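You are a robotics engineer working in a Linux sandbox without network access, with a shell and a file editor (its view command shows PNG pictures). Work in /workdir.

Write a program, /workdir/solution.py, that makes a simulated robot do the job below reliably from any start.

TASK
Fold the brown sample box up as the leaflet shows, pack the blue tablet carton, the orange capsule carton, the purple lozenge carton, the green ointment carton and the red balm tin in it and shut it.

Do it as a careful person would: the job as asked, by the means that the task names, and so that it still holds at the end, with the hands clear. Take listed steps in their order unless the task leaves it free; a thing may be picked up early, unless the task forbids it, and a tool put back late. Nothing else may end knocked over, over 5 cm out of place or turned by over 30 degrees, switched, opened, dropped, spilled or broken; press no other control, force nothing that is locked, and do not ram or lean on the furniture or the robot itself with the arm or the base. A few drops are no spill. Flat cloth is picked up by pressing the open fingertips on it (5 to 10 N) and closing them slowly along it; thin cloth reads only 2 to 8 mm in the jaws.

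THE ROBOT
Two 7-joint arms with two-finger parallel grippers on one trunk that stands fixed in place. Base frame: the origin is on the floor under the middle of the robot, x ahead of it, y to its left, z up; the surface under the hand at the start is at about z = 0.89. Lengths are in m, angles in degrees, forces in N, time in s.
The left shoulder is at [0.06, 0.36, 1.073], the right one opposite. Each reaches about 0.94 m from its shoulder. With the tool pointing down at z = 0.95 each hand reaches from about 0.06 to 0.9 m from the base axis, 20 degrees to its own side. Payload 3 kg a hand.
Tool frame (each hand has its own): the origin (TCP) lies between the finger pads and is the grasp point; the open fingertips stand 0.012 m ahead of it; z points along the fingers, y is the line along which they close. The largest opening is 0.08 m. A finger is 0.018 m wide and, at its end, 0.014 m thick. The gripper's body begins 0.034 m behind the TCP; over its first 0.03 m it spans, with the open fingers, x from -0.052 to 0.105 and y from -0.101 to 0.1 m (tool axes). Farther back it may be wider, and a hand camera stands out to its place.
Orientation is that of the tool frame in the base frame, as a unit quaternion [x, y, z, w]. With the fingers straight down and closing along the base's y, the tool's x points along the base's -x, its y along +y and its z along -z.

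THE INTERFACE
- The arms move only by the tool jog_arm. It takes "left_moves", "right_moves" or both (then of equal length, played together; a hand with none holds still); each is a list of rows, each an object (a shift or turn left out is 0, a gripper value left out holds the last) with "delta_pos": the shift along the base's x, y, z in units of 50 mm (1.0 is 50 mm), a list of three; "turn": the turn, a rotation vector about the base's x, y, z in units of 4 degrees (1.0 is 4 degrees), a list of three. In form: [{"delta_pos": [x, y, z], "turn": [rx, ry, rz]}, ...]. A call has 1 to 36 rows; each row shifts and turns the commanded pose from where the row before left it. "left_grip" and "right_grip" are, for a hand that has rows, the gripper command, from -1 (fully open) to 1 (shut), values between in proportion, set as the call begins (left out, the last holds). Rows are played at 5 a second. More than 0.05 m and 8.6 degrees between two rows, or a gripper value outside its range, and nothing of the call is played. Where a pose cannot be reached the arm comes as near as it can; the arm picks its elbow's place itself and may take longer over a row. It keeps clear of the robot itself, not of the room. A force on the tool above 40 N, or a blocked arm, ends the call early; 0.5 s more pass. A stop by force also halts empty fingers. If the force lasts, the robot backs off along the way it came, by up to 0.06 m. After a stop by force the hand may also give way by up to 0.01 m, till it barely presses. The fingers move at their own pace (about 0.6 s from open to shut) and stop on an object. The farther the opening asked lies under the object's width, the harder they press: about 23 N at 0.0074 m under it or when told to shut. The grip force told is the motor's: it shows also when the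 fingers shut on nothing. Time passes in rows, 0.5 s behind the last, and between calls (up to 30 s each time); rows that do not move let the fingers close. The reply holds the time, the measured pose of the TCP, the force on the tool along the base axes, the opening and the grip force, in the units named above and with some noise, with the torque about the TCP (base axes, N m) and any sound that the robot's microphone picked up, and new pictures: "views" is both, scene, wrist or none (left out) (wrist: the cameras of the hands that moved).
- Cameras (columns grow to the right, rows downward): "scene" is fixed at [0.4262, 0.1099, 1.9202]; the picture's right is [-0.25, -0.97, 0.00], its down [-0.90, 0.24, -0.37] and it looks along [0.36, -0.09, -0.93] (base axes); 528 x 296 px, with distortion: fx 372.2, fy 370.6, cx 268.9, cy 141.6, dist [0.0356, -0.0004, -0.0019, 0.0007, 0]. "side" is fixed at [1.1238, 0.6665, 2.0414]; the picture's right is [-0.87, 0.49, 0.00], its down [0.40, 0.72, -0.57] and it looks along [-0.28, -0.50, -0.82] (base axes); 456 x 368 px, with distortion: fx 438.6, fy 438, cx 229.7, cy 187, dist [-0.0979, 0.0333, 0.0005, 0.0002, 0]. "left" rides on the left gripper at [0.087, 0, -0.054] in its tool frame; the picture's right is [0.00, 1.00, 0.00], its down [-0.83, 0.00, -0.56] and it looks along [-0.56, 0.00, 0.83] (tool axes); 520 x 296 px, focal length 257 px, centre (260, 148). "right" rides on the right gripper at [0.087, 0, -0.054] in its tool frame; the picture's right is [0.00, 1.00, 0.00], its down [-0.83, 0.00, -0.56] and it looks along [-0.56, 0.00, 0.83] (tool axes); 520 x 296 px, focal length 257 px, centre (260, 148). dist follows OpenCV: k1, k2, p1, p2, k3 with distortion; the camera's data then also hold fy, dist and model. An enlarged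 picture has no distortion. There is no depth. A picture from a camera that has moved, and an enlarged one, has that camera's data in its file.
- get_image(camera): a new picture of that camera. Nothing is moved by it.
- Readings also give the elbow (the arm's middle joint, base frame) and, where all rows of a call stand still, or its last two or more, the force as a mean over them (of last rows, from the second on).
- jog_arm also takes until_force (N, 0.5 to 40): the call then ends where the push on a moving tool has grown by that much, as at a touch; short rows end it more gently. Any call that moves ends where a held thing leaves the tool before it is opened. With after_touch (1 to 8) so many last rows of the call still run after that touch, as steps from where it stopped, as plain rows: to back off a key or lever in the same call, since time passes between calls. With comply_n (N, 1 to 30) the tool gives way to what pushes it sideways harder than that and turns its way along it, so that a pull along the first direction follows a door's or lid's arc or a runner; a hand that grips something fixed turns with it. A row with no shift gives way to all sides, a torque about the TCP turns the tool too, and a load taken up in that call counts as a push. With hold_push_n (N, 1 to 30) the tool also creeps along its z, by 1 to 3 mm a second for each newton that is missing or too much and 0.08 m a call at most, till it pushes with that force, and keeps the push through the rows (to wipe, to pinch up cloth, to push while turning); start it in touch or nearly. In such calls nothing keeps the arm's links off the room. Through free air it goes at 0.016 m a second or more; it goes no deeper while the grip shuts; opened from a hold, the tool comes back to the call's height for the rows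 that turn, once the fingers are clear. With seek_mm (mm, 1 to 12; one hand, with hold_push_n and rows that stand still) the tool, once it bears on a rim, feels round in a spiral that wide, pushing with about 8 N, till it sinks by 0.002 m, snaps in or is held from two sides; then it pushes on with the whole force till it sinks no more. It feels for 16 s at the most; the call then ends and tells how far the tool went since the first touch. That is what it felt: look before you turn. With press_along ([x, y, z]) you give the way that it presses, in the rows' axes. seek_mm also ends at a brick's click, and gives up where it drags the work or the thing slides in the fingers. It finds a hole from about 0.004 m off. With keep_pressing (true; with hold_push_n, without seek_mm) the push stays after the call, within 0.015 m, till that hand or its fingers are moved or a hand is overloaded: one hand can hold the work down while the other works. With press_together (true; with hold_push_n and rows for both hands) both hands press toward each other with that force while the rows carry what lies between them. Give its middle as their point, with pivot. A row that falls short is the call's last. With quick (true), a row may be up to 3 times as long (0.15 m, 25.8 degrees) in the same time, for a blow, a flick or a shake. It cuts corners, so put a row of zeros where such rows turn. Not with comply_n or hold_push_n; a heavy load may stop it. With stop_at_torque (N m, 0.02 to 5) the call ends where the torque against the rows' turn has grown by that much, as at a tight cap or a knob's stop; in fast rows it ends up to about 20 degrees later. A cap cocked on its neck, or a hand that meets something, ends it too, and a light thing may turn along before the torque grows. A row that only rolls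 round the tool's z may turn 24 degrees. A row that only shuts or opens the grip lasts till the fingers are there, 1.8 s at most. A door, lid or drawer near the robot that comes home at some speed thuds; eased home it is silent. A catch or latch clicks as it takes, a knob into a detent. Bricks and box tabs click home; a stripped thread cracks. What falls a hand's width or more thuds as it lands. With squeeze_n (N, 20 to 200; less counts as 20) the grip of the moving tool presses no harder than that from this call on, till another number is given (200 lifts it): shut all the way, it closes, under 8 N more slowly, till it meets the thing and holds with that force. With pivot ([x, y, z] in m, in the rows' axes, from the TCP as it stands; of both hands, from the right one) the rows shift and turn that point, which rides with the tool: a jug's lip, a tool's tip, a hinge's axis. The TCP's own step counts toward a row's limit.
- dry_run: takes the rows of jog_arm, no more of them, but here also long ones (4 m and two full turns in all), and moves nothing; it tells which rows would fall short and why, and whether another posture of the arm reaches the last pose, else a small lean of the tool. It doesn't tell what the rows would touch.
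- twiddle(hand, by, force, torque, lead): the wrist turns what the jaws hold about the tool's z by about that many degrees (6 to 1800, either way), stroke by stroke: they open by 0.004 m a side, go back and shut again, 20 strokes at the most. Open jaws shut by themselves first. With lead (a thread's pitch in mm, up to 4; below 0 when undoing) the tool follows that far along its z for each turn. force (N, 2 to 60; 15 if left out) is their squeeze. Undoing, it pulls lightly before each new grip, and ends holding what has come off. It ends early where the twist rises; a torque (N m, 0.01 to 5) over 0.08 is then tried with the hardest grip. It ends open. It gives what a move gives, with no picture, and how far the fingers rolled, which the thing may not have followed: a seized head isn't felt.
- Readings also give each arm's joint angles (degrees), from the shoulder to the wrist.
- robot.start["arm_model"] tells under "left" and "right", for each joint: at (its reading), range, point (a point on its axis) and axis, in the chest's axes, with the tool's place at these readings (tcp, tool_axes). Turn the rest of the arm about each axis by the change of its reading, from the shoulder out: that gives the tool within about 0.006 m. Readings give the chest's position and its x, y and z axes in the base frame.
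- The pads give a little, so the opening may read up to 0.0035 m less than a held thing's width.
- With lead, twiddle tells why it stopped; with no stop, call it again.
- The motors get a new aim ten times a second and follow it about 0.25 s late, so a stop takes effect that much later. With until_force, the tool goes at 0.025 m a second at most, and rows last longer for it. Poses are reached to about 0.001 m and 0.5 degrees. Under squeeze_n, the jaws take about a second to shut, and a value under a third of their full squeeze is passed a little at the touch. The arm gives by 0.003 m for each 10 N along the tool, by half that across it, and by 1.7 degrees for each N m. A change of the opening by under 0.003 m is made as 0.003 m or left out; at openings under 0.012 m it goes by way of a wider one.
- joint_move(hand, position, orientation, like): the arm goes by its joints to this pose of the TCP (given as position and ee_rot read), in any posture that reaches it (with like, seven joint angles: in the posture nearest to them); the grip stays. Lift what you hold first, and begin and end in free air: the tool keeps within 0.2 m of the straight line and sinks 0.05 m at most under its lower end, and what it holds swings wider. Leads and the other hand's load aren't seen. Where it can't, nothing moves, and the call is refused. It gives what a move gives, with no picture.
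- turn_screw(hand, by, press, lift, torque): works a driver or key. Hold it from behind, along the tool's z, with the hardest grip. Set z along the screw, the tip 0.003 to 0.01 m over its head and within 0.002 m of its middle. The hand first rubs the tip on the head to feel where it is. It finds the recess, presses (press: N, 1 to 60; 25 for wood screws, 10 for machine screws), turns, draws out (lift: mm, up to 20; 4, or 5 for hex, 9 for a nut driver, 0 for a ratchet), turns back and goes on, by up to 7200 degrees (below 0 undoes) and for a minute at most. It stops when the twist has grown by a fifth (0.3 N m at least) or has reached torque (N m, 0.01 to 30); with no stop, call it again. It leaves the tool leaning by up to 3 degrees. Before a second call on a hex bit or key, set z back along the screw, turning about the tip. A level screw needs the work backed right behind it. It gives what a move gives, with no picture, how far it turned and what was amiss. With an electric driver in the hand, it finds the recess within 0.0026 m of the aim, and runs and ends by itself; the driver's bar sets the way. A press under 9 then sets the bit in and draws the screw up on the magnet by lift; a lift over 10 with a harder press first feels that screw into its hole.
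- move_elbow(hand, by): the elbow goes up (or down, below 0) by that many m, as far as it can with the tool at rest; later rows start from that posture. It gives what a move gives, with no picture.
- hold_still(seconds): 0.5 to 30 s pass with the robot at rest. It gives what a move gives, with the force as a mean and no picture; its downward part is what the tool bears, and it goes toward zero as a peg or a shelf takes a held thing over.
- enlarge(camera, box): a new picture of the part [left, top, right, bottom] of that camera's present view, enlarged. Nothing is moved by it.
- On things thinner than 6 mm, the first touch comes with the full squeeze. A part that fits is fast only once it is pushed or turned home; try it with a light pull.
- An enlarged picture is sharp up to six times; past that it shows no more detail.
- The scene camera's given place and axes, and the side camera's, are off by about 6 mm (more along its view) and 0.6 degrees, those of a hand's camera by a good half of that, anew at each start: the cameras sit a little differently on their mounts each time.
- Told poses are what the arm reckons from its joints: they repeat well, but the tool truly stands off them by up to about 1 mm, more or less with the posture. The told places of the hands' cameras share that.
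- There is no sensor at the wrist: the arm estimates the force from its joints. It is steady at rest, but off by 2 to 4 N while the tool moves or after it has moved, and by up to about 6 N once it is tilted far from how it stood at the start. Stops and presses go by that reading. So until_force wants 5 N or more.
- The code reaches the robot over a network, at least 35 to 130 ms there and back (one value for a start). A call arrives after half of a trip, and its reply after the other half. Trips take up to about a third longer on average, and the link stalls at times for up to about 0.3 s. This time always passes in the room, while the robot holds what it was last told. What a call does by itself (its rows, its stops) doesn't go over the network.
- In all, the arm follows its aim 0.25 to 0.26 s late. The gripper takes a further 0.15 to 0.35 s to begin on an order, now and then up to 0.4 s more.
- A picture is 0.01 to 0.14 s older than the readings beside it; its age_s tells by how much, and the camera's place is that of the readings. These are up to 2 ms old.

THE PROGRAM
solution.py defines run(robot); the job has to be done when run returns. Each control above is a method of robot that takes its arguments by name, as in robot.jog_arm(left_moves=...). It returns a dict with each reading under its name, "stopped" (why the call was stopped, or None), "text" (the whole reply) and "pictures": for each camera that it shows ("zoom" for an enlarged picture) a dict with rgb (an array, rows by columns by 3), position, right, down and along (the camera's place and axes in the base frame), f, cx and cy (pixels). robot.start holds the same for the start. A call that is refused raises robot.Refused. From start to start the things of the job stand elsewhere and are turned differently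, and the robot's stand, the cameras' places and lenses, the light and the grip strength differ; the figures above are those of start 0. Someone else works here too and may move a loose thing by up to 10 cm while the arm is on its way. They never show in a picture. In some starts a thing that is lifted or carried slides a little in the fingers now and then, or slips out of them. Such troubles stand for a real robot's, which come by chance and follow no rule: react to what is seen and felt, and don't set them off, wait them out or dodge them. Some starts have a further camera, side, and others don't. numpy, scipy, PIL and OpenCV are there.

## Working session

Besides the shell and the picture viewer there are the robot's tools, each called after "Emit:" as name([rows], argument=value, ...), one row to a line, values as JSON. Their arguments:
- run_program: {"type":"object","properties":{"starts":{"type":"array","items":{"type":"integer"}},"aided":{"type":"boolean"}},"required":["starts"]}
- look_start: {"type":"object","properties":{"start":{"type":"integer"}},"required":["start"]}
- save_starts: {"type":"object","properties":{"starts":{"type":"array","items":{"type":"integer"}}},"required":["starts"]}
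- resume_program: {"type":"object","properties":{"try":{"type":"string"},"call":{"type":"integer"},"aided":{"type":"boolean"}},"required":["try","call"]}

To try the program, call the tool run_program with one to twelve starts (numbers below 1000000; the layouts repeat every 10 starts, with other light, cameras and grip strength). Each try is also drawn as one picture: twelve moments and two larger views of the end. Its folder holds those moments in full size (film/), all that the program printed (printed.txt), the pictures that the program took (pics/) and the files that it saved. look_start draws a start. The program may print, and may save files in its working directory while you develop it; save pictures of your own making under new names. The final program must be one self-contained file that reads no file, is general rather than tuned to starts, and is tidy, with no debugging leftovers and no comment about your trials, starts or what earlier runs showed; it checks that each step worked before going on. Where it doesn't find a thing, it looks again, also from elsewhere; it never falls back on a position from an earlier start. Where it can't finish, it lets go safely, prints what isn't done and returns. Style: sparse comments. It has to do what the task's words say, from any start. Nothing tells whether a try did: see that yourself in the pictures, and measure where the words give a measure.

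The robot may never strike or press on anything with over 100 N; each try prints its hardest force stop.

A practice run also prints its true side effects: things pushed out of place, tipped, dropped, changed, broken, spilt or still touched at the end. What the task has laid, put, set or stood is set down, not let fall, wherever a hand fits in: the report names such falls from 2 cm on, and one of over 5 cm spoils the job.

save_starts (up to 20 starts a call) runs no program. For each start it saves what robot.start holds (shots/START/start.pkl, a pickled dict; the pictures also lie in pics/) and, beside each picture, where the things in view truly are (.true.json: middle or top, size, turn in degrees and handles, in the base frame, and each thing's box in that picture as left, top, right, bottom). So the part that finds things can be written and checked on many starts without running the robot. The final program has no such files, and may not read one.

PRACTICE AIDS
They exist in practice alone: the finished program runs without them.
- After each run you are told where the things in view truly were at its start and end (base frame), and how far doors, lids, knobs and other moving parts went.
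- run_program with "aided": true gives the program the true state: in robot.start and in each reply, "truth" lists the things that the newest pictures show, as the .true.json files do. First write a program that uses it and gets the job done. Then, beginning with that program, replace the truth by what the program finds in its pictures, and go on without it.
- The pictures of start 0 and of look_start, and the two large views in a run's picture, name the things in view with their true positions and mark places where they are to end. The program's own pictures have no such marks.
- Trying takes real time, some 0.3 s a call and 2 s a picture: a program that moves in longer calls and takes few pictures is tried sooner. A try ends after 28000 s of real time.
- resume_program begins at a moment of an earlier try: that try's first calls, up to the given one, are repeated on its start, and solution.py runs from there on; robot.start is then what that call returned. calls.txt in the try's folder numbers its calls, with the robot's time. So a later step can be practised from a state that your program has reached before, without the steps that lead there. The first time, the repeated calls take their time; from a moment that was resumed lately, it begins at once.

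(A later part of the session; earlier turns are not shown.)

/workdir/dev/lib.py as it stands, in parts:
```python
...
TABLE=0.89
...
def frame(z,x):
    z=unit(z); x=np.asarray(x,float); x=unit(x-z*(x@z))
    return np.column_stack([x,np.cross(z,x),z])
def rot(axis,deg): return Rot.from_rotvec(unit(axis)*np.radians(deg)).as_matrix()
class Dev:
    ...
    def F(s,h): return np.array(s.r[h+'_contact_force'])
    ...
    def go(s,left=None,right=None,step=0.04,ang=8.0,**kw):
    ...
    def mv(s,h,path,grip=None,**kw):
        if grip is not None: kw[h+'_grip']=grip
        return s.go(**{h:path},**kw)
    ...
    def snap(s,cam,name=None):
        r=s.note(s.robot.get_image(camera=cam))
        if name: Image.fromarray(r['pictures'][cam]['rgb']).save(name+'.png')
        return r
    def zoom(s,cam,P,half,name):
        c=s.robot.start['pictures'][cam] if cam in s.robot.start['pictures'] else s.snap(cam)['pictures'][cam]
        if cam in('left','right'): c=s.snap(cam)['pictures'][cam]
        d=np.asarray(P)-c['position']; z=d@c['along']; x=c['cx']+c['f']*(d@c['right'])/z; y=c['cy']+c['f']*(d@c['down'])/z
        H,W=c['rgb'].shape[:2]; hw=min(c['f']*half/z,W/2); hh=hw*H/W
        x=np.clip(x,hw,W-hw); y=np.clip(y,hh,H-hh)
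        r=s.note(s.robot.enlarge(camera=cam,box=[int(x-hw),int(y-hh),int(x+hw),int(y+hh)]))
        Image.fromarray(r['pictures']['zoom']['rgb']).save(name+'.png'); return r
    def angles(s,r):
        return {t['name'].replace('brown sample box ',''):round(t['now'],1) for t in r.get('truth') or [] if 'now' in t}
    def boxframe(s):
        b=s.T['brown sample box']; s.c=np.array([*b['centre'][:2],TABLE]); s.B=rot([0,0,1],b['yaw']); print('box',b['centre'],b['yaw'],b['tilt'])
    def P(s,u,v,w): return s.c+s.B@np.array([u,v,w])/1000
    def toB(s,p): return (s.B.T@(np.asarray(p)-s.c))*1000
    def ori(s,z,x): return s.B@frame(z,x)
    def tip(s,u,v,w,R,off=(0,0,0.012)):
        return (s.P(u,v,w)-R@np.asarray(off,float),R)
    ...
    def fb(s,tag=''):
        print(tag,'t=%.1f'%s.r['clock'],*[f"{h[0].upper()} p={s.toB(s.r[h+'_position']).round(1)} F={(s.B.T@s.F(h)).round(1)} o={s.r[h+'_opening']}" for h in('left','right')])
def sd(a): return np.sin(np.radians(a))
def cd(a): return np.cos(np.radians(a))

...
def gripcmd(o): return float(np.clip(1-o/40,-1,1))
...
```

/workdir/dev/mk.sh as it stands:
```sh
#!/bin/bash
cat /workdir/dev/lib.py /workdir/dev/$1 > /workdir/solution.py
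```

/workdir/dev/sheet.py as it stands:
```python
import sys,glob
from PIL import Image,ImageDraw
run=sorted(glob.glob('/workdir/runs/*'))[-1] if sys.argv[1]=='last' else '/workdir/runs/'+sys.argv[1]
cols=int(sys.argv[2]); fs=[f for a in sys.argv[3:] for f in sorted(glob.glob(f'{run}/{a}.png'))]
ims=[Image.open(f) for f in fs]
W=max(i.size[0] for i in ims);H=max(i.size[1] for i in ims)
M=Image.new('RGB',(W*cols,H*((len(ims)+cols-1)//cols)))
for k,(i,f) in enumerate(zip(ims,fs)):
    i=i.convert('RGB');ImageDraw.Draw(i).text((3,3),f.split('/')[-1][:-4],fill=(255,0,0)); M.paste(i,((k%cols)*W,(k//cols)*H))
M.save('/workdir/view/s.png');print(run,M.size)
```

Emit:
run_program(starts=[8], aided=true)

```text
start 8: the program ran to its end; ended at 65 s after 29 calls; force stops 0; side effects: sb box is still touched; picture: runs/008_start8/film.png
truly, at the start (base frame, m): brown sample box middle [0.654, -0.016, 0.891], turned 1.0 degrees; blue tablet carton middle [0.626, -0.308, 0.903], turned -94.0 degrees; brown sample box inside top [0.654, -0.014, 0.893], turned 1.0 degrees; orange capsule carton middle [0.701, -0.313, 0.903], turned -94.0 degrees; purple lozenge carton middle [0.971, 0.202, 0.903], turned 170.0 degrees; green ointment carton middle [0.957, 0.119, 0.904], turned 170.0 degrees; red balm tin middle [0.776, -0.318, 0.903], turned -94.0 degrees; brown sample box left lid wing middle [0.539, 0.175, 0.891], turned to 0.0 degrees (shut 90.0, open 0.0); brown sample box lid middle [0.649, 0.174, 0.891], turned to -0.0 degrees (shut 90.0, open 0.0); brown sample box lid flap middle [0.647, 0.262, 0.891], turned to 0.0 degrees (shut 90.0, open 0.0); brown sample box left back ear middle [0.532, 0.078, 0.891], turned to 0.0 degrees (shut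 90.0, open 0.0); brown sample box back wall middle [0.651, 0.082, 0.891], turned to -0.0 degrees (shut 90.0, open 0.0); brown sample box left front ear middle [0.536, -0.119, 0.891], turned to -0.0 degrees (shut 90.0, open 0.0); brown sample box right lid wing middle [0.759, 0.18, 0.891], turned to 0.0 degrees (shut 90.0, open 0.0); brown sample box inner wall middle [0.657, -0.167, 0.891], turned to -0.0 degrees (shut 90.0, open 0.0); brown sample box left side middle [0.534, -0.019, 0.891], turned to 0.0 degrees (shut 90.0, open 0.0)
truly, at the end (base frame, m): brown sample box middle [0.631, -0.016, 0.891], turned 0.0 degrees; blue tablet carton middle [0.626, -0.308, 0.903], turned -94.0 degrees; brown sample box inside top [0.631, -0.014, 0.893], turned 0.0 degrees; orange capsule carton middle [0.701, -0.313, 0.903], turned -94.0 degrees; purple lozenge carton middle [0.971, 0.202, 0.903], turned 170.0 degrees; green ointment carton middle [0.957, 0.119, 0.904], turned 170.0 degrees; red balm tin middle [0.776, -0.318, 0.903], turned -94.0 degrees; brown sample box front wall middle [0.631, -0.113, 0.892], turned to 1.0 degrees (shut 90.0, open 0.0); brown sample box wall top middle [0.631, -0.14, 0.892], turned to 0.0 degrees (shut 90.0, open 0.0); brown sample box left side middle [0.529, -0.016, 0.915], turned to 78.0 degrees (shut 90.0, open 0.0); brown sample box inner wall middle [0.631, -0.167, 0.893], turned to -0.0 degrees (shut 90.0, open 0.0); brown sample box left back ear middle [0.529, 0.081, 0.914], turned to -0.0 degrees (shut 90.0, open 0.0); brown sample box left front ear middle [0.516, -0.112, 0.912], turned to -28.4 degrees (shut 90.0, open 0.0); brown sample box right front ear middle [0.751, -0.115, 0.892], turned to 1.3 degrees (shut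 90.0, open 0.0); brown sample box right side middle [0.751, -0.015, 0.892], turned to 0.0 degrees (shut 90.0, open 0.0); brown sample box back wall middle [0.631, 0.082, 0.891], turned to -0.0 degrees (shut 90.0, open 0.0)
truly, parts that move: brown sample box left lid wing turns from 90 (shut) to 0 (open) degrees: 0 at the start, 0 to 0 on the way, 0 at the end; brown sample box lid turns from 90 (shut) to 0 (open) degrees: -0 at the start, -0 to -0 on the way, -0 at the end; brown sample box lid flap turns from 90 (shut) to 0 (open) degrees: 0 at the start, 0 to 0 on the way, 0 at the end; brown sample box left back ear turns from 90 (shut) to 0 (open) degrees: 0 at the start, 0 to 0 on the way, -0 at the end; brown sample box back wall turns from 90 (shut) to 0 (open) degrees: -0 at the start, -1.1 to -0 on the way, -0 at the end; brown sample box left front ear turns from 90 (shut) to 0 (open) degrees: -0 at the start, -60.3 to 5.2 on the way, -28.4 at the end; brown sample box right lid wing turns from 90 (shut) to 0 (open) degrees: 0 at the start, 0 to 0 on the way, 0 at the end; brown sample box inner wall turns from 90 (shut) to 0 (open) degrees: -0 at the start, -0 to -0 on the way, -0 at the end
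7.7   39.5   -1.2] F=[-2.9  1.3 -3.7] o=0.0 R p=[ -6.3 -68.9  14.9] F=[ 3.5 -1.1 13.2] o=0.08
{'front wall': 1.4, 'left side': 4.5, 'wall top': 0.0, 'left back ear': -0.0, 'inner wall': -0.0, 'left front ear': 1.3, 'right front ear': 1.3, 'right side': 0.0, 'left lid wing': 0.0}
at 30 t=16.9 L p=[-145.6   39.1   20.6] F=[-7.8  1.9 -6.3] o=0.0 R p=[ -6.2 -68.6  15.6] F=[ 3.3 -0.4 14.3] o=0.08
{'front wall': 6.4, 'left side': 17.6, 'left front ear': 5.2, 'right front ear': 6.1, 'back wall': -0.9}
back t=19.4 L p=[-148.    39.6   -0.9] F=[-2.5  3.  -2.9] o=0.0 R p=[ -6.3 -68.5  14.9] F=[ 3.9 -0.4 13. ] o=0.08
{'front wall': 1.1, 'left side': 5.5, 'wall top': 0.0, 'left back ear': -0.0, 'inner wall': -0.0, 'left front ear': 1.3, 'right front ear': 1.3, 'right side': 0.0, 'left lid wing': 0.0}
at 60 t=23.1 L p=[-131.4   39.6   34.5] F=[-5.8  2.  -6.8] o=0.0 R p=[ -6.4 -68.1  15.2] F=[ 3.9  0.1 13.1] o=0.08
{'front wall': 2.5, 'left side': 51.0, 'right front ear': 2.4, 'back wall': -1.0}
back t=26.6 L p=[-147.6   39.1   -1. ] F=[-1.4  2.1 -1.7] o=0.0 R p=[ -6.7 -68.1  15. ] F=[ 3.1 -0.1 13.4] o=0.08
{'front wall': 1.1, 'left side': 23.4, 'wall top': 0.0, 'left back ear': -0.0, 'inner wall': -0.0, 'left front ear': 0.9, 'right front ear': 1.3, 'right side': 0.0, 'left lid wing': 0.0}
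at 90 t=31.4 L p=[-113.6   39.2   41.1] F=[-7.3  2.7 -2. ] o=0.0 R p=[ -6.7 -68.1  15. ] F=[ 3.7  0.  12.8] o=0.08
{'front wall': 1.5, 'left side': 85.4, 'left front ear': -12.5, 'right front ear': 1.3, 'back wall': -1.0}
back t=34.9 L p=[-144.9   39.2   17.6] F=[-0.2  1.5 -1.3] o=0.0 R p=[ -6.7 -68.1  14.9] F=[ 3.3  0.1 13. ] o=0.08
{'front wall': 1.1, 'left side': 42.1, 'wall top': 0.0, 'left back ear': -0.0, 'inner wall': -0.0, 'left front ear': -1.4, 'right front ear': 1.3, 'right side': 0.0, 'back wall': -0.1}
at 120 t=39.8 L p=[-96.2  38.5  38.9] F=[-10.9   2.3  -0.2] o=0.0 R p=[ -5.5 -68.6  14.7] F=[ 7.3  0.4 12.3] o=0.08
{'front wall': 1.0, 'left side': 108.3, 'left front ear': -60.3, 'right front ear': 1.3}
back t=43.3 L p=[-132.9   38.7   33.7] F=[ 0.3  2.5 -2.5] o=0.0 R p=[ -6.7 -68.1  14.9] F=[ 3.4 -0.1 13.2] o=0.08
{'front wall': 1.0, 'left side': 78.2, 'wall top': 0.0, 'left back ear': -0.0, 'inner wall': -0.0, 'left front ear': -28.6, 'right front ear': 1.3, 'right side': 0.0, 'back wall': -0.0}
{'front wall': 1.0, 'left side': 78.1, 'left front ear': -28.4, 'right front ear': 1.3}
{'front wall': 1.0, 'left side': 78.0, 'left front ear': -28.4, 'right front ear': 1.3}
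```

```bash
cd /workdir; python3 dev/sheet.py last 3 '0*'; cut -c1-170 $(ls -d runs/* | tail -1)/printed.txt | head -18
```

```text
/workdir/runs/008_start8 (1560, 592)
box [0.654, -0.016, 0.891] 1.0 0
hold t=7.2 L p=[-238.6   39.4  128.4] F=[ 1.1  2.8 -1.5] o=0.0 R p=[ -0.2 -66.7  15.7] F=[-2.8 -1.5 16.1] o=0.08
drag t=9.4 L p=[-238.2   39.4  128.2] F=[ 1.3  2.8 -1.4] o=0.0 R p=[-29.1 -67.9  14.6] F=[ 5.9  0.7 12.2] o=0.08
box [0.631, -0.016, 0.892] 1.0 0
under t=11.2 L p=[-142.6   39.9   -7.7] F=[-9.2  5.  -3.1] o=0.0 R p=[ -5.2 -69.3  14.9] F=[ 6.5 -1.2 12.8] o=0.08
at 15 t=12.8 L p=[-147.4   39.7   11.1] F=[-2.4  1.4 -7.2] o=0.0 R p=[ -6.3 -69.   15.3] F=[ 2.9 -1.6 13.9] o=0.08
{'front wall': 4.2, 'left side': 10.8, 'left front ear': 3.4, 'right front ear': 4.0}
back t=14.5 L p=[-147.7   39.5   -1.2] F=[-2.9  1.3 -3.7] o=0.0 R p=[ -6.3 -68.9  14.9] F=[ 3.5 -1.1 13.2] o=0.08
{'front wall': 1.4, 'left side': 4.5, 'wall top': 0.0, 'left back ear': -0.0, 'inner wall': -0.0, 'left front ear': 1.3, 'right front ear': 1.3, 'right side': 0.0, 'left 
at 30 t=16.9 L p=[-145.6   39.1   20.6] F=[-7.8  1.9 -6.3] o=0.0 R p=[ -6.2 -68.6  15.6] F=[ 3.3 -0.4 14.3] o=0.08
{'front wall': 6.4, 'left side': 17.6, 'left front ear': 5.2, 'right front ear': 6.1, 'back wall': -0.9}
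back t=19.4 L p=[-148.    39.6   -0.9] F=[-2.5  3.  -2.9] o=0.0 R p=[ -6.3 -68.5  14.9] F=[ 3.9 -0.4 13. ] o=0.08
{'front wall': 1.1, 'left side': 5.5, 'wall top': 0.0, 'left back ear': -0.0, 'inner wall': -0.0, 'left front ear': 1.3, 'right front ear': 1.3, 'right side': 0.0, 'left 
at 60 t=23.1 L p=[-131.4   39.6   34.5] F=[-5.8  2.  -6.8] o=0.0 R p=[ -6.4 -68.1  15.2] F=[ 3.9  0.1 13.1] o=0.08
{'front wall': 2.5, 'left side': 51.0, 'right front ear': 2.4, 'back wall': -1.0}
back t=26.6 L p=[-147.6   39.1   -1. ] F=[-1.4  2.1 -1.7] o=0.0 R p=[ -6.7 -68.1  15. ] F=[ 3.1 -0.1 13.4] o=0.08
{'front wall': 1.1, 'left side': 23.4, 'wall top': 0.0, 'left back ear': -0.0, 'inner wall': -0.0, 'left front ear': 0.9, 'right front ear': 1.3, 'right side': 0.0, 'left
at 90 t=31.4 L p=[-113.6   39.2   41.1] F=[-7.3  2.7 -2. ] o=0.0 R p=[ -6.7 -68.1  15. ] F=[ 3.7  0.  12.8] o=0.08
```

View /workdir/view/s.png

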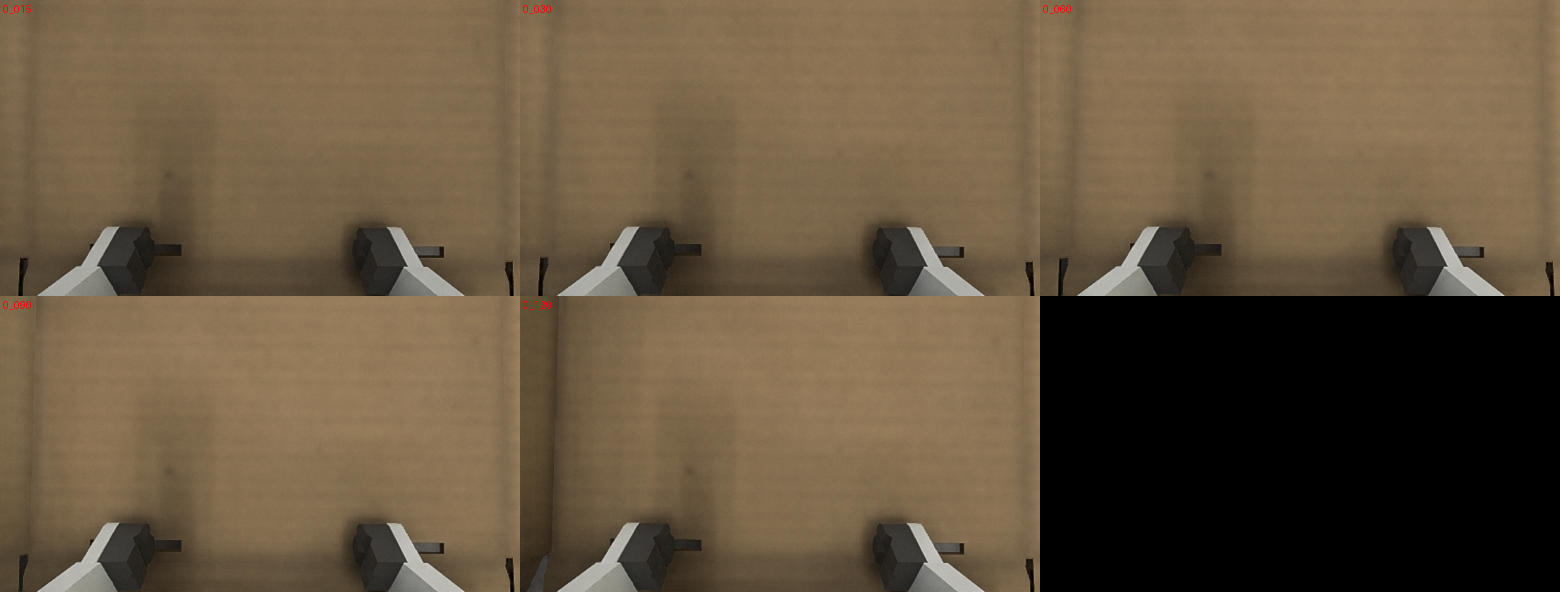

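```bash
cd /workdir; cat > dev/e3.py <<'E'
def run(robot):
    d=Dev(robot); d.boxframe()
    def pose(th,press,extra,sB=-30):
        PA=np.array([47*cd(th)+1.2*sd(th),1.5+47*sd(th)-1.2*cd(th)])
        phi=0
        for _ in range(8):
            PB=np.array([sB,3+max(0,12*sd(phi))]); e=PA-PB; phi=np.degrees(np.arctan2(e[1],e[0]))
        M=(PA+PB)/2
        R=d.B@rot([0,1,0],phi+extra)@frame([0,0,-1],[0,1,0])
        return d.tip(-96.5-M[0]-2,0,M[1]-press,R),np.linalg.norm(e)
    Rr=d.ori([0,sd(15),-cd(15)],[0,-1,0])
    p0,_=pose(0,0,1.5)
    d.go(left=[(p0[0]+[0,0,0.08],p0[1])],right=[d.tip(-100,-150,100,Rr)])
    d.go(left=[(p0[0]+[0,0,0.01],p0[1])],right=[d.tip(-100,-150,50,Rr)])
    def z(n):
        R=d.B.T@d.pose('left')[1]
        r=d.zoom('right',d.P(-100,0,20),0.08,n); print('   side',d.angles(r).get('left side'),d.T['brown sample box']['centre'],'gf',d.r['left_grip_force'],'tq',d.r['left_ft_torque'],'phi %.1f'%np.degrees(np.arcsin(-R[2,1])))
    d.mv('left',[pose(0,15,1.5)[0]],step=0.004); d.fb('press'); z('00')
    d.mv('left',[pose(0,15,1.5)[0]]*5,grip=gripcmd(58),squeeze_n=20); d.fb('sq'); z('01')
    for th in (10,20,30,45,55):
        d.mv('left',[pose(th,15,1.8)[0]],ang=2); d.fb('th%d o=%.1f'%(th,pose(th,8,0)[1])); z(f'02_{th}')
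    d.mv('left',[(None,None)]*4,grip=-1)
    d.mv('left',[(d.cmd['left'][0]+[0,0,0.05],None)]); z('03')
E
dev/mk.sh e3.py
```

```text
(no output)
```

Emit:
run_program(starts=[9], aided=true)

```text
start 9: the program ran to its end; ended at 27 s after 27 calls; force stops 0; side effects: none; picture: runs/009_start9/film.png
truly, at the start (base frame, m): brown sample box middle [0.676, 0.005, 0.891], turned 7.0 degrees; blue tablet carton middle [0.674, -0.302, 0.903], turned -89.0 degrees; brown sample box inside top [0.676, 0.007, 0.893], turned 7.0 degrees; orange capsule carton middle [0.749, -0.3, 0.903], turned -89.0 degrees; purple lozenge carton middle [0.95, 0.219, 0.903], turned -179.0 degrees; green ointment carton middle [0.951, 0.134, 0.904], turned -179.0 degrees; red balm tin middle [0.824, -0.299, 0.903], turned -89.0 degrees; brown sample box left lid wing middle [0.544, 0.184, 0.891], turned to 0.0 degrees (shut 90.0, open 0.0); brown sample box left back ear middle [0.546, 0.087, 0.891], turned to 0.0 degrees (shut 90.0, open 0.0); brown sample box lid middle [0.654, 0.194, 0.891], turned to -0.0 degrees (shut 90.0, open 0.0); brown sample box lid flap middle [0.643, 0.281, 0.891], turned to 0.0 degrees (shut 90.0, open 0.0); brown sample box inner wall middle [0.694, -0.145, 0.891], turned to -0.0 degrees (shut 90.0, open 0.0); brown sample box left front ear middle [0.569, -0.108, 0.891], turned to -0.0 degrees (shut 90.0, open 0.0); brown sample box back wall middle [0.665, 0.102, 0.891], turned to -0.0 degrees (shut 90.0, open 0.0); steel sample tray middle [0.749, -0.3, 0.896], turned -89.0 degrees; brown sample box wall top middle [0.691, -0.119, 0.891], turned to -0.0 degrees (shut 90.0, open 0.0)
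truly, at the end (base frame, m): brown sample box middle [0.69, 0.005, 0.892], turned 8.0 degrees; blue tablet carton middle [0.674, -0.302, 0.903], turned -89.0 degrees; brown sample box inside top [0.69, 0.007, 0.893], turned 8.0 degrees; orange capsule carton middle [0.749, -0.3, 0.903], turned -89.0 degrees; purple lozenge carton middle [0.95, 0.219, 0.903], turned -179.0 degrees; green ointment carton middle [0.951, 0.134, 0.904], turned -179.0 degrees; red balm tin middle [0.824, -0.299, 0.903], turned -89.0 degrees; brown sample box left side middle [0.573, -0.011, 0.901], turned to 23.5 degrees (shut 90.0, open 0.0); brown sample box left front ear middle [0.587, -0.11, 0.901], turned to 0.0 degrees (shut 90.0, open 0.0); brown sample box left back ear middle [0.56, 0.086, 0.901], turned to 0.1 degrees (shut 90.0, open 0.0); brown sample box inner wall middle [0.711, -0.144, 0.892], turned to -0.0 degrees (shut 90.0, open 0.0); brown sample box wall top middle [0.707, -0.118, 0.892], turned to -0.0 degrees (shut 90.0, open 0.0); brown sample box front wall middle [0.704, -0.092, 0.892], turned to 0.1 degrees (shut 90.0, open 0.0); brown sample box back wall middle [0.677, 0.102, 0.891], turned to -0.0 degrees (shut 90.0, open 0.0); brown sample box left lid wing middle [0.556, 0.182, 0.892], turned to 0.0 degrees (shut 90.0, open 0.0); steel sample tray middle [0.749, -0.3, 0.896], turned -89.0 degrees
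truly, parts that move: brown sample box left lid wing turns from 90 (shut) to 0 (open) degrees: 0 at the start, 0 to 0 on the way, 0 at the end; brown sample box left back ear turns from 90 (shut) to 0 (open) degrees: 0 at the start, 0 to 0.1 on the way, 0.1 at the end; brown sample box lid turns from 90 (shut) to 0 (open) degrees: -0 at the start, -0.1 to -0 on the way, -0.1 at the end; brown sample box lid flap turns from 90 (shut) to 0 (open) degrees: 0 at the start, 0 to 0 on the way, 0 at the end; brown sample box inner wall turns from 90 (shut) to 0 (open) degrees: -0 at the start, -0 to -0 on the way, -0 at the end; brown sample box left front ear turns from 90 (shut) to 0 (open) degrees: -0 at the start, -0 to -0 on the way, 0 at the end; brown sample box back wall turns from 90 (shut) to 0 (open) degrees: -0 at the start, -0 to 0.1 on the way, -0 at the end; brown sample box wall top turns from 90 (shut) to 0 (open) degrees: -0 at the start, -0 to -0 on the way, -0 at the end
box [0.676, 0.005, 0.891] 7.0 0
press t=6.1 L p=[-106.2   -0.3   13.7] F=[-6.6  6.8 27.5] o=0.0796 R p=[-101.  -151.8   61.6] F=[ 2.3 -1.4  0.2] o=0.0799
   side 0.0 [0.677, 0.005, 0.891] gf 0.1 tq [0.35, 0.01, 0.16] phi -1.5
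sq t=12.7 L p=[-105.6   -1.5   13.6] F=[-3.5  4.1 26.1] o=0.0745 R p=[-100.9 -151.8   61.5] F=[ 2.2 -1.5  0.7] o=0.0799
   side 0.1 [0.676, 0.004, 0.891] gf 17.8 tq [0.38, -0.12, -0.02] phi -1.6
th10 o=76.6 t=14.6 L p=[-104.7   -1.5   16.9] F=[-5.   1.3 22.4] o=0.0741 R p=[-100.9 -151.9   61.4] F=[ 2.3 -1.6  0.4] o=0.0799
   side 7.8 [0.676, 0.004, 0.891] gf 19.6 tq [0.46, -0.79, 0.06] phi 3.0
th20 o=75.5 t=16.6 L p=[-102.6   -1.5   20.6] F=[-5.6  2.5 21.3] o=0.0731 R p=[-100.9 -152.    61.5] F=[ 2.2 -1.6  0.6] o=0.0799
   side 16.7 [0.676, 0.004, 0.891] gf 19.6 tq [0.23, -0.66, 0.02] phi 8.2
th30 o=73.5 t=18.4 L p=[-99.9  -1.7  24.8] F=[-9.2  2.3 26.7] o=0.0714 R p=[-101.  -151.9   61.5] F=[ 1.8 -1.5  1.1] o=0.0799
   side 27.3 [0.677, 0.004, 0.891] gf 18.5 tq [0.16, -0.96, -0.2] phi 14.1
th45 o=69.3 t=20.5 L p=[-95.4  -2.   31.2] F=[-9.4  3.3 27.7] o=0.0646 R p=[-101.1 -151.8   61.6] F=[ 1.7 -1.6  1.1] o=0.0799
   side 43.1 [0.677, 0.003, 0.891] gf 17.2 tq [0.07, -0.22, -0.16] phi 23.0
th55 o=65.6 t=22.4 L p=[-91.4  -2.   33.7] F=[-8.1  2.7 29.3] o=0.0615 R p=[-101.  -151.9   61.6] F=[ 1.5 -1.5  1. ] o=0.0799
   side 53.0 [0.677, 0.003, 0.891] gf 12.0 tq [0.4, 0.0, -0.24] phi 28.7
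   side 23.5 [0.69, 0.005, 0.892] gf 0.0 tq [0.23, 0.19, -0.29] phi 29.9
```

```bash
cd /workdir; python3 dev/sheet.py last 3 '0*'; cut -c1-170 $(ls -d runs/* | tail -1)/printed.txt | head -4
```

```text
/workdir/runs/009_start9 (1560, 888)
box [0.676, 0.005, 0.891] 7.0 0
press t=6.1 L p=[-106.2   -0.3   13.7] F=[-6.6  6.8 27.5] o=0.0796 R p=[-101.  -151.8   61.6] F=[ 2.3 -1.4  0.2] o=0.0799
   side 0.0 [0.677, 0.005, 0.891] gf 0.1 tq [0.35, 0.01, 0.16] phi -1.5
sq t=12.7 L p=[-105.6   -1.5   13.6] F=[-3.5  4.1 26.1] o=0.0745 R p=[-100.9 -151.8   61.5] F=[ 2.2 -1.5  0.7] o=0.0799
```

View /workdir/view/s.png

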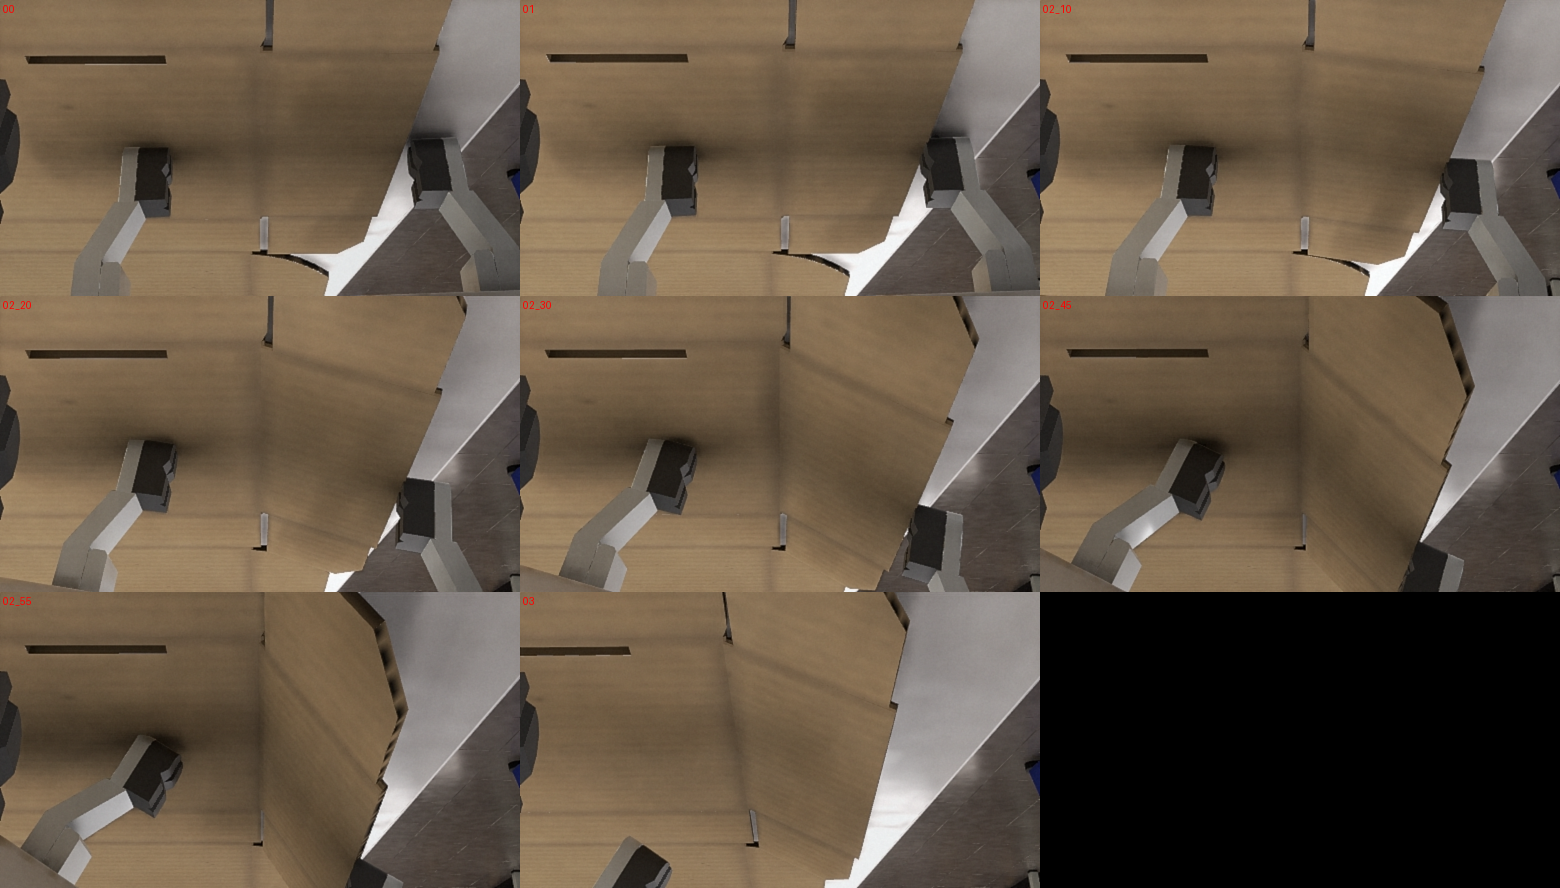

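```bash
cd /workdir
cat >> dev/lib.py <<'E'
PIV={'left front ear':(-120.5,-70.5),'inner wall':(0,-128),'wall top':(0,-121),'lid flap':(0,259),'left lid wing':(-92,190),'front wall':(0,-74),'lid':(0,121),'left side':(-96.5,0),'back wall':(0,74),'right lid wing':(92,190),'right side':(96.5,0)}
def locate(d,cams=('scene','side')):
    ang={};T={}
    for c in cams:
        r=d.snap(c); ang.update(d.angles(r)); T.update({t['name'].replace('brown sample box ',''):t for t in r['truth']})
    b=T['brown sample box']; c=np.array(b['centre'][:2]); A=[(0,0)];Q=[c]
    flat=lambda *ks: all(abs(ang.get(k,0))<4 for k in ks)
    for k,ok in (('front wall',1),('back wall',1),('left side',1),('right side',1),('lid',flat('back wall')),('wall top',flat('front wall')),('lid flap',flat('back wall','lid')),('left lid wing',flat('back wall','lid')),('right lid wing',flat('back wall','lid'))):
        if k in T and ok: A.append(PIV[k]);Q.append(T[k]['pivot'][:2])
    A=np.array(A)/1000;Q=np.array(Q);a=A-A.mean(0);q=Q-Q.mean(0)
    yaw=np.degrees(np.arctan2((a[:,0]*q[:,1]-a[:,1]*q[:,0]).sum(),(a*q).sum())) if len(A)>2 else b['yaw']
    yaw=np.clip(yaw,b['yaw']-.5,b['yaw']+.5)
    d.B=rot([0,0,1],yaw); d.c=np.array([*(Q.mean(0)-d.B[:2,:2]@A.mean(0)),TABLE])
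    print('BOX',d.c[:2],'%.1f'%yaw,'tilt',b['tilt'],{k:v for k,v in ang.items() if abs(v)>1.5}); d.ang=ang
    return ang
W=np.array([0,0,1.])
def crease(d,h,O,n,cam,L,final,watch=None):
    O=np.array([*O,0.]);n=np.array([*n,0.]);cam=np.array([*cam,0.]); st={'sB':L+5-80,'press':15.}
    def pose(phi,o,press=None,extra=1.5):
        press=st['press'] if press is None else press
        e=cd(phi)*n+sd(phi)*W
        M=O+n*st['sB']+W*(3+max(0,12*sd(phi))-press)+e*o/2
        a=phi+extra*press/15
        return d.tip(*M,d.ori(-cd(a)*W+sd(a)*n,cam))
    def log(t):
        R=d.B.T@d.pose(h)[1]
        print('  ',t,'o %.1f gf %.1f'%(d.r[h+'_opening']*1e3,d.r[h+'_grip_force']),'phi %.1f'%np.degrees(np.arcsin(R[:,2]@n)),'F',(d.B.T@d.F(h)).round(0),watch() if watch else '')
    def geo(th,hh):
        E=np.array([L*cd(th)+1.5*sd(th),1.5+L*sd(th)-1.5*cd(th)]); phi=0
        for _ in range(12):
            e=E-[st['sB'],3+max(0,12*sd(phi))]; r=np.linalg.norm(e); phi=np.degrees(np.arctan2(e[1],e[0])-np.arcsin(hh/r))
        return phi,r*np.cos(np.arcsin(hh/r))
    d.mv(h,[pose(-1.8,80,-70,0)],grip=-1); d.mv(h,[pose(-1.8,80,-6,0)],step=0.02)
    d.mv(h,[pose(-1.8,80)],step=0.005); log('press')
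    d.mv(h,[(None,None)],grip=gripcmd(60),squeeze_n=20); log('sq')
    o=d.r[h+'_opening']*1e3+1
    e=(d.toB(d.pose(h)[0])-O)@n+o/2-L; print('   edge off %.1f'%e); O=O+n*e; st['sB']=L-o
    d.mv(h,[pose(*geo(th,0.3)) for th in range(5,51,5)],grip=gripcmd(geo(50,0.3)[1]-5)); log('s1')
    phi=geo(50,0.3)[0]
    d.mv(h,[pose(phi,78,9)]*2+[pose(phi/2,80,9),pose(0,80,9)],grip=-1); log('open')
    hh=L*sd(19)
    for th,in ((45,),(70,),(95,)):
        p,o=geo(th,hh if th<80 else hh+4); d.mv(h,[pose(min(p,30),o,12)],grip=gripcmd(o-2),ang=3); log('s2 %d (%.0f %.0f)'%(th,p,o))
    phi=min(final-90,30); o=-st['sB']*sd(final)+(1.5+12*sd(phi))*cd(final)+1.5
    d.mv(h,[pose(phi,o,9)]*2,grip=gripcmd(o),ang=3); log('s3 (%.0f)'%o)
    d.mv(h,[pose(phi,60,6)]*2,grip=gripcmd(60)); log('rel')
    d.mv(h,[pose(phi,60,-10,0),pose(phi-10,60,-70,0)],step=0.02)
def pinch_wall(d,h,u,v,tilt,cam,w=36):
    R=d.ori([0,sd(tilt),-cd(tilt)],cam); p=d.P(u,v,w)
    d.mv(h,[(p+[0,0,0.07],R)],grip=gripcmd(40)); d.mv(h,[(p,R)],step=0.02)
    d.mv(h,[(None,None)],grip=1,squeeze_n=40); print('  pinch',d.r[h+'_opening'],d.r[h+'_grip_force'])
    return R
E
cat > dev/e5.py <<'E'
def run(robot):
    d=Dev(robot); locate(d)
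    d.go(left=[([0.55,0.3,1.12],frame([0,-.5,-1],[0,-1,0]))])
    wt=lambda k,c: (lambda: d.angles(d.snap(c)).get(k))
    crease(d,'right',(-96.5,0),(-1,0),(0,-1),47,120,wt('left side','right'))
    locate(d)
    R=pinch_wall(d,'right',-96.5,-10,0,(0,-1,0))
    rel=d.B.T@(d.cmd['right'][0]-d.c); R=d.B.T@R
    d.B=np.eye(3); d.c=np.array([0.64,0.03,TABLE])
    d.mv('right',[(d.c+rel,R)],step=0.01,ang=2)
    d.mv('right',[(None,None)],grip=gripcmd(40)); d.mv('right',[(d.c+rel+[0,0,0.08],R),([0.5,-0.3,1.1],None)])
    locate(d)
    crease(d,'left',(96.5,0),(1,0),(0,1),47,120,wt('right side','left'))
    d.go(left=[([0.55,0.3,1.12],frame([0,-.5,-1],[0,-1,0]))])
    locate(d); d.zoom('scene',d.P(0,50,0),0.3,'01')
E
dev/mk.sh e5.py
cat > dev/pr.sh <<'E'
#!/bin/bash
cd /workdir; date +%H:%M; r=$(ls -d runs/* | tail -1); head -${1:-200} $r/printed.txt | cut -c1-220
E
chmod +x dev/pr.sh
```

```text
(no output)
```

Emit:
run_program(starts=[4], aided=true)

```text
start 4: the program ran to its end; ended at 72 s after 59 calls; force stops 3, the hardest at 54 N; side effects: none; picture: runs/010_start4/film.png
truly, at the start (base frame, m): brown sample box middle [0.714, -0.027, 0.891], turned 11.0 degrees; blue tablet carton middle [0.614, -0.345, 0.903], turned -86.0 degrees; brown sample box inside top [0.714, -0.025, 0.893], turned 11.0 degrees; orange capsule carton middle [0.689, -0.34, 0.903], turned -86.0 degrees; purple lozenge carton middle [0.937, 0.291, 0.903], turned -156.0 degrees; green ointment carton middle [0.971, 0.213, 0.904], turned -156.0 degrees; red balm tin middle [0.764, -0.335, 0.903], turned -86.0 degrees; brown sample box left lid wing middle [0.57, 0.143, 0.891], turned to 0.0 degrees (shut 90.0, open 0.0); steel sample tray middle [0.689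, -0.34, 0.896], turned -86.0 degrees; brown sample box left back ear middle [0.578, 0.047, 0.891], turned to 0.0 degrees (shut 90.0, open 0.0); brown sample box left front ear middle [0.614, -0.147, 0.891], turned to -0.0 degrees (shut 90.0, open 0.0); brown sample box lid middle [0.679, 0.16, 0.891], turned to -0.0 degrees (shut 90.0, open 0.0); brown sample box lid flap middle [0.662, 0.247, 0.891], turned to 0.0 degrees (shut 90.0, open 0.0); brown sample box inner wall middle [0.742, -0.175, 0.891], turned to -0.0 degrees (shut 90.0, open 0.0); brown sample box wall top middle [0.737, -0.149, 0.891], turned to -0.0 degrees (shut 90.0, open 0.0); brown sample box back wall middle [0.696, 0.07, 0.891], turned to -0.0 degrees (shut 90.0, open 0.0)
truly, at the end (base frame, m): brown sample box middle [0.741, -0.019, 0.891], turned 11.0 degrees; blue tablet carton middle [0.614, -0.345, 0.903], turned -86.0 degrees; brown sample box inside top [0.741, -0.018, 0.893], turned 11.0 degrees; orange capsule carton middle [0.689, -0.34, 0.903], turned -86.0 degrees; purple lozenge carton middle [0.937, 0.291, 0.903], turned -156.0 degrees; green ointment carton middle [0.971, 0.213, 0.904], turned -156.0 degrees; red balm tin middle [0.764, -0.335, 0.903], turned -86.0 degrees; steel sample tray middle [0.689, -0.34, 0.896], turned -86.0 degrees; brown sample box left front ear middle [0.645, -0.14, 0.9], turned to 0.0 degrees (shut 90.0, open 0.0); brown sample box left side middle [0.625, -0.042, 0.901], turned to 22.4 degrees (shut 90.0, open 0.0); brown sample box inner wall middle [0.771, -0.167, 0.892], turned to -0.0 degrees (shut 90.0, open 0.0); brown sample box lid flap middle [0.687, 0.254, 0.891], turned to 0.0 degrees (shut 90.0, open 0.0); brown sample box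 wall top middle [0.766, -0.141, 0.892], turned to -0.0 degrees (shut 90.0, open 0.0); brown sample box left lid wing middle [0.596, 0.149, 0.892], turned to 0.0 degrees (shut 90.0, open 0.0); brown sample box front wall middle [0.76, -0.115, 0.892], turned to 0.1 degrees (shut 90.0, open 0.0); brown sample box lid middle [0.704, 0.167, 0.892], turned to -0.0 degrees (shut 90.0, open 0.0)
truly, parts that move: brown sample box left lid wing turns from 90 (shut) to 0 (open) degrees: 0 at the start, 0 to 0 on the way, 0 at the end; brown sample box left back ear turns from 90 (shut) to 0 (open) degrees: 0 at the start, 0 to 0 on the way, 0 at the end; brown sample box left front ear turns from 90 (shut) to 0 (open) degrees: -0 at the start, -0 to -0 on the way, 0 at the end; brown sample box lid turns from 90 (shut) to 0 (open) degrees: -0 at the start, -0.1 to -0 on the way, -0 at the end; brown sample box lid flap turns from 90 (shut) to 0 (open) degrees: 0 at the start, 0 to 0 on the way, 0 at the end; brown sample box inner wall turns from 90 (shut) to 0 (open) degrees: -0 at the start, -0 to -0 on the way, -0 at the end; brown sample box wall top turns from 90 (shut) to 0 (open) degrees: -0 at the start, -0 to -0 on the way, -0 at the end; brown sample box back wall turns from 90 (shut) to 0 (open) degrees: -0 at the start, -0 to 0.1 on the way, 0 at the end
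BOX [ 0.7136 -0.0267] 10.6 tilt 0 {}
   press o 79.7 gf 0.2 phi -1.6 F [-8. -3. 28.] 0.0
   sq o 74.1 gf 17.7 phi -1.6 F [-8. -4. 28.] 0.0
   edge off 0.9
   s1 o 64.0 gf 14.7 phi 25.9 F [-9. -0. 30.] 48.9
   open o 79.8 gf 0.0 phi -0.7 F [-1.  4. 15.] 20.1
  stopped: stopped in row 4 (right hand): the force on the tool passed its limit at 40 N (the readings are from after the
   s2 45 (11 67) o 67.3 gf 0.2 phi 4.5 F [-0. -1.  0.] 20.4
   s2 70 (24 57) o 55.2 gf 3.7 phi 24.8 F [-12.  -0.  26.] 44.3
  stopped: stopped in row 2 (right hand): the force on the tool passed its limit at 40 N (the readings are from after the
   s2 95 (32 42) o 61.6 gf 0.3 phi 30.1 F [-1.  0.  3.] 22.4
  stopped: stopped in row 2 (right hand): the force on the tool passed its limit at 54 N (the readings are from after the
   s3 (22) o 44.0 gf 0.1 phi 30.3 F [-0.  2.  4.] 22.4
   rel o 60.1 gf 0.1 phi 29.7 F [ 4.  3. 12.] 22.4
BOX [ 0.7414 -0.0191] 11.2 tilt 0 {'left side': 22.4}
  pinch 0.0 21.3
BOX [ 0.7413 -0.0191] 11.2 tilt 0 {'left side': 22.4}
   press o 79.9 gf 0.1 phi -9.6 F [-1.  0.  1.] 0.3
   sq o 60.1 gf 0.1 phi -9.6 F [-1.  0.  0.] 0.3
   edge off -66.6
   s1 o 48.2 gf 0.0 phi 23.0 F [-1.  2. -0.] 0.3
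   open o 79.9 gf 0.0 phi -8.6 F [-0. -1.  1.] 0.3
   s2 45 (14 54) o 51.8 gf 0.0 phi 5.9 F [-0. -1.  0.] 0.3
   s2 70 (30 45) o 43.3 gf 0.1 phi 21.9 F [-0.  2. -1.] 0.3
   s2 95 (43 34) o 32.3 gf 0.2 phi 22.1 F [-0.  1. -1.] 0.3
   s3 (10) o 10.6 gf 0.0 phi 21.6 F [-0.  2.  1.] 0.3
   rel o 60.1 gf 0.0 phi 21.6 F [-1.  2. -1.] 0.3
BOX [ 0.7414 -0.019 ] 11.2 tilt 0 {'left side': 22.4}
```

```bash
cd /workdir; dev/pr.sh 4; cp $(ls -d runs/* | tail -1)/film.png view/f.png
```

```text
05:17
BOX [ 0.7136 -0.0267] 10.6 tilt 0 {}
   press o 79.7 gf 0.2 phi -1.6 F [-8. -3. 28.] 0.0
   sq o 74.1 gf 17.7 phi -1.6 F [-8. -4. 28.] 0.0
   edge off 0.9
```

View /workdir/view/f.png

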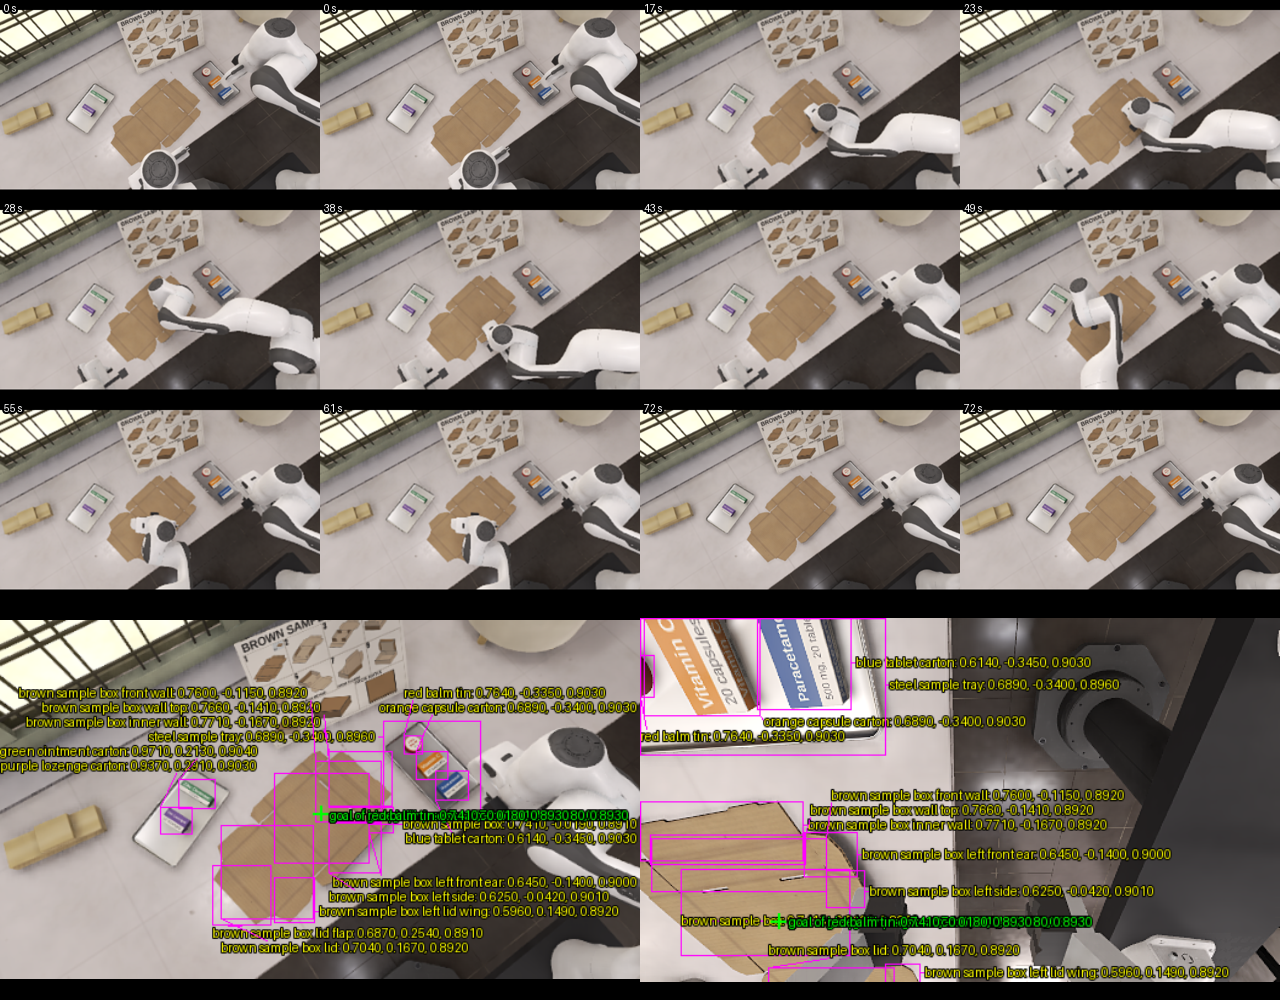

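```bash
cd /workdir; python3 - <<'E'
s=open('dev/lib.py').read()
a=s.index("    for th,in ((45,),(70,),(95,)):"); b=s.index("    phi=min(final-90,30)")
s=s[:a]+"""    for th in (25,35,45,55,65,75,85,95):
        p,o=geo(th,hh if th<80 else hh+4); r=d.mv(h,[pose(min(p,30),o,9)],grip=gripcmd(o-2),ang=1.5); log('s2 %d (%.0f %.0f)'%(th,p,o))
        if r['stopped']: print(r['stopped']); return
"""+s[b:]
s=s.replace("watch() if watch else '')","np.array(d.r[h+'_ft_torque']).round(1),d.toB(d.pose(h)[0]).round(1),watch() if watch else '')")
open('dev/lib.py','w').write(s)
E
cat > dev/e5.py <<'E'
def run(robot):
    d=Dev(robot); locate(d)
    Rr=d.ori([0,-sd(5),-cd(5)],[0,1,0])
    d.go(left=[d.tip(-90,200,60,Rr)])
    def wt():
        d.n+=1
        r=d.zoom('left',d.P(-90,0,20),0.1,'%02d'%d.n) if d.n>3 else d.snap('left')
        return d.angles(r).get('left side')
    crease(d,'right',(-96.5,0),(-1,0),(0,-1),47,120,wt)
E
dev/mk.sh e5.py
```

```text
(no output)
```

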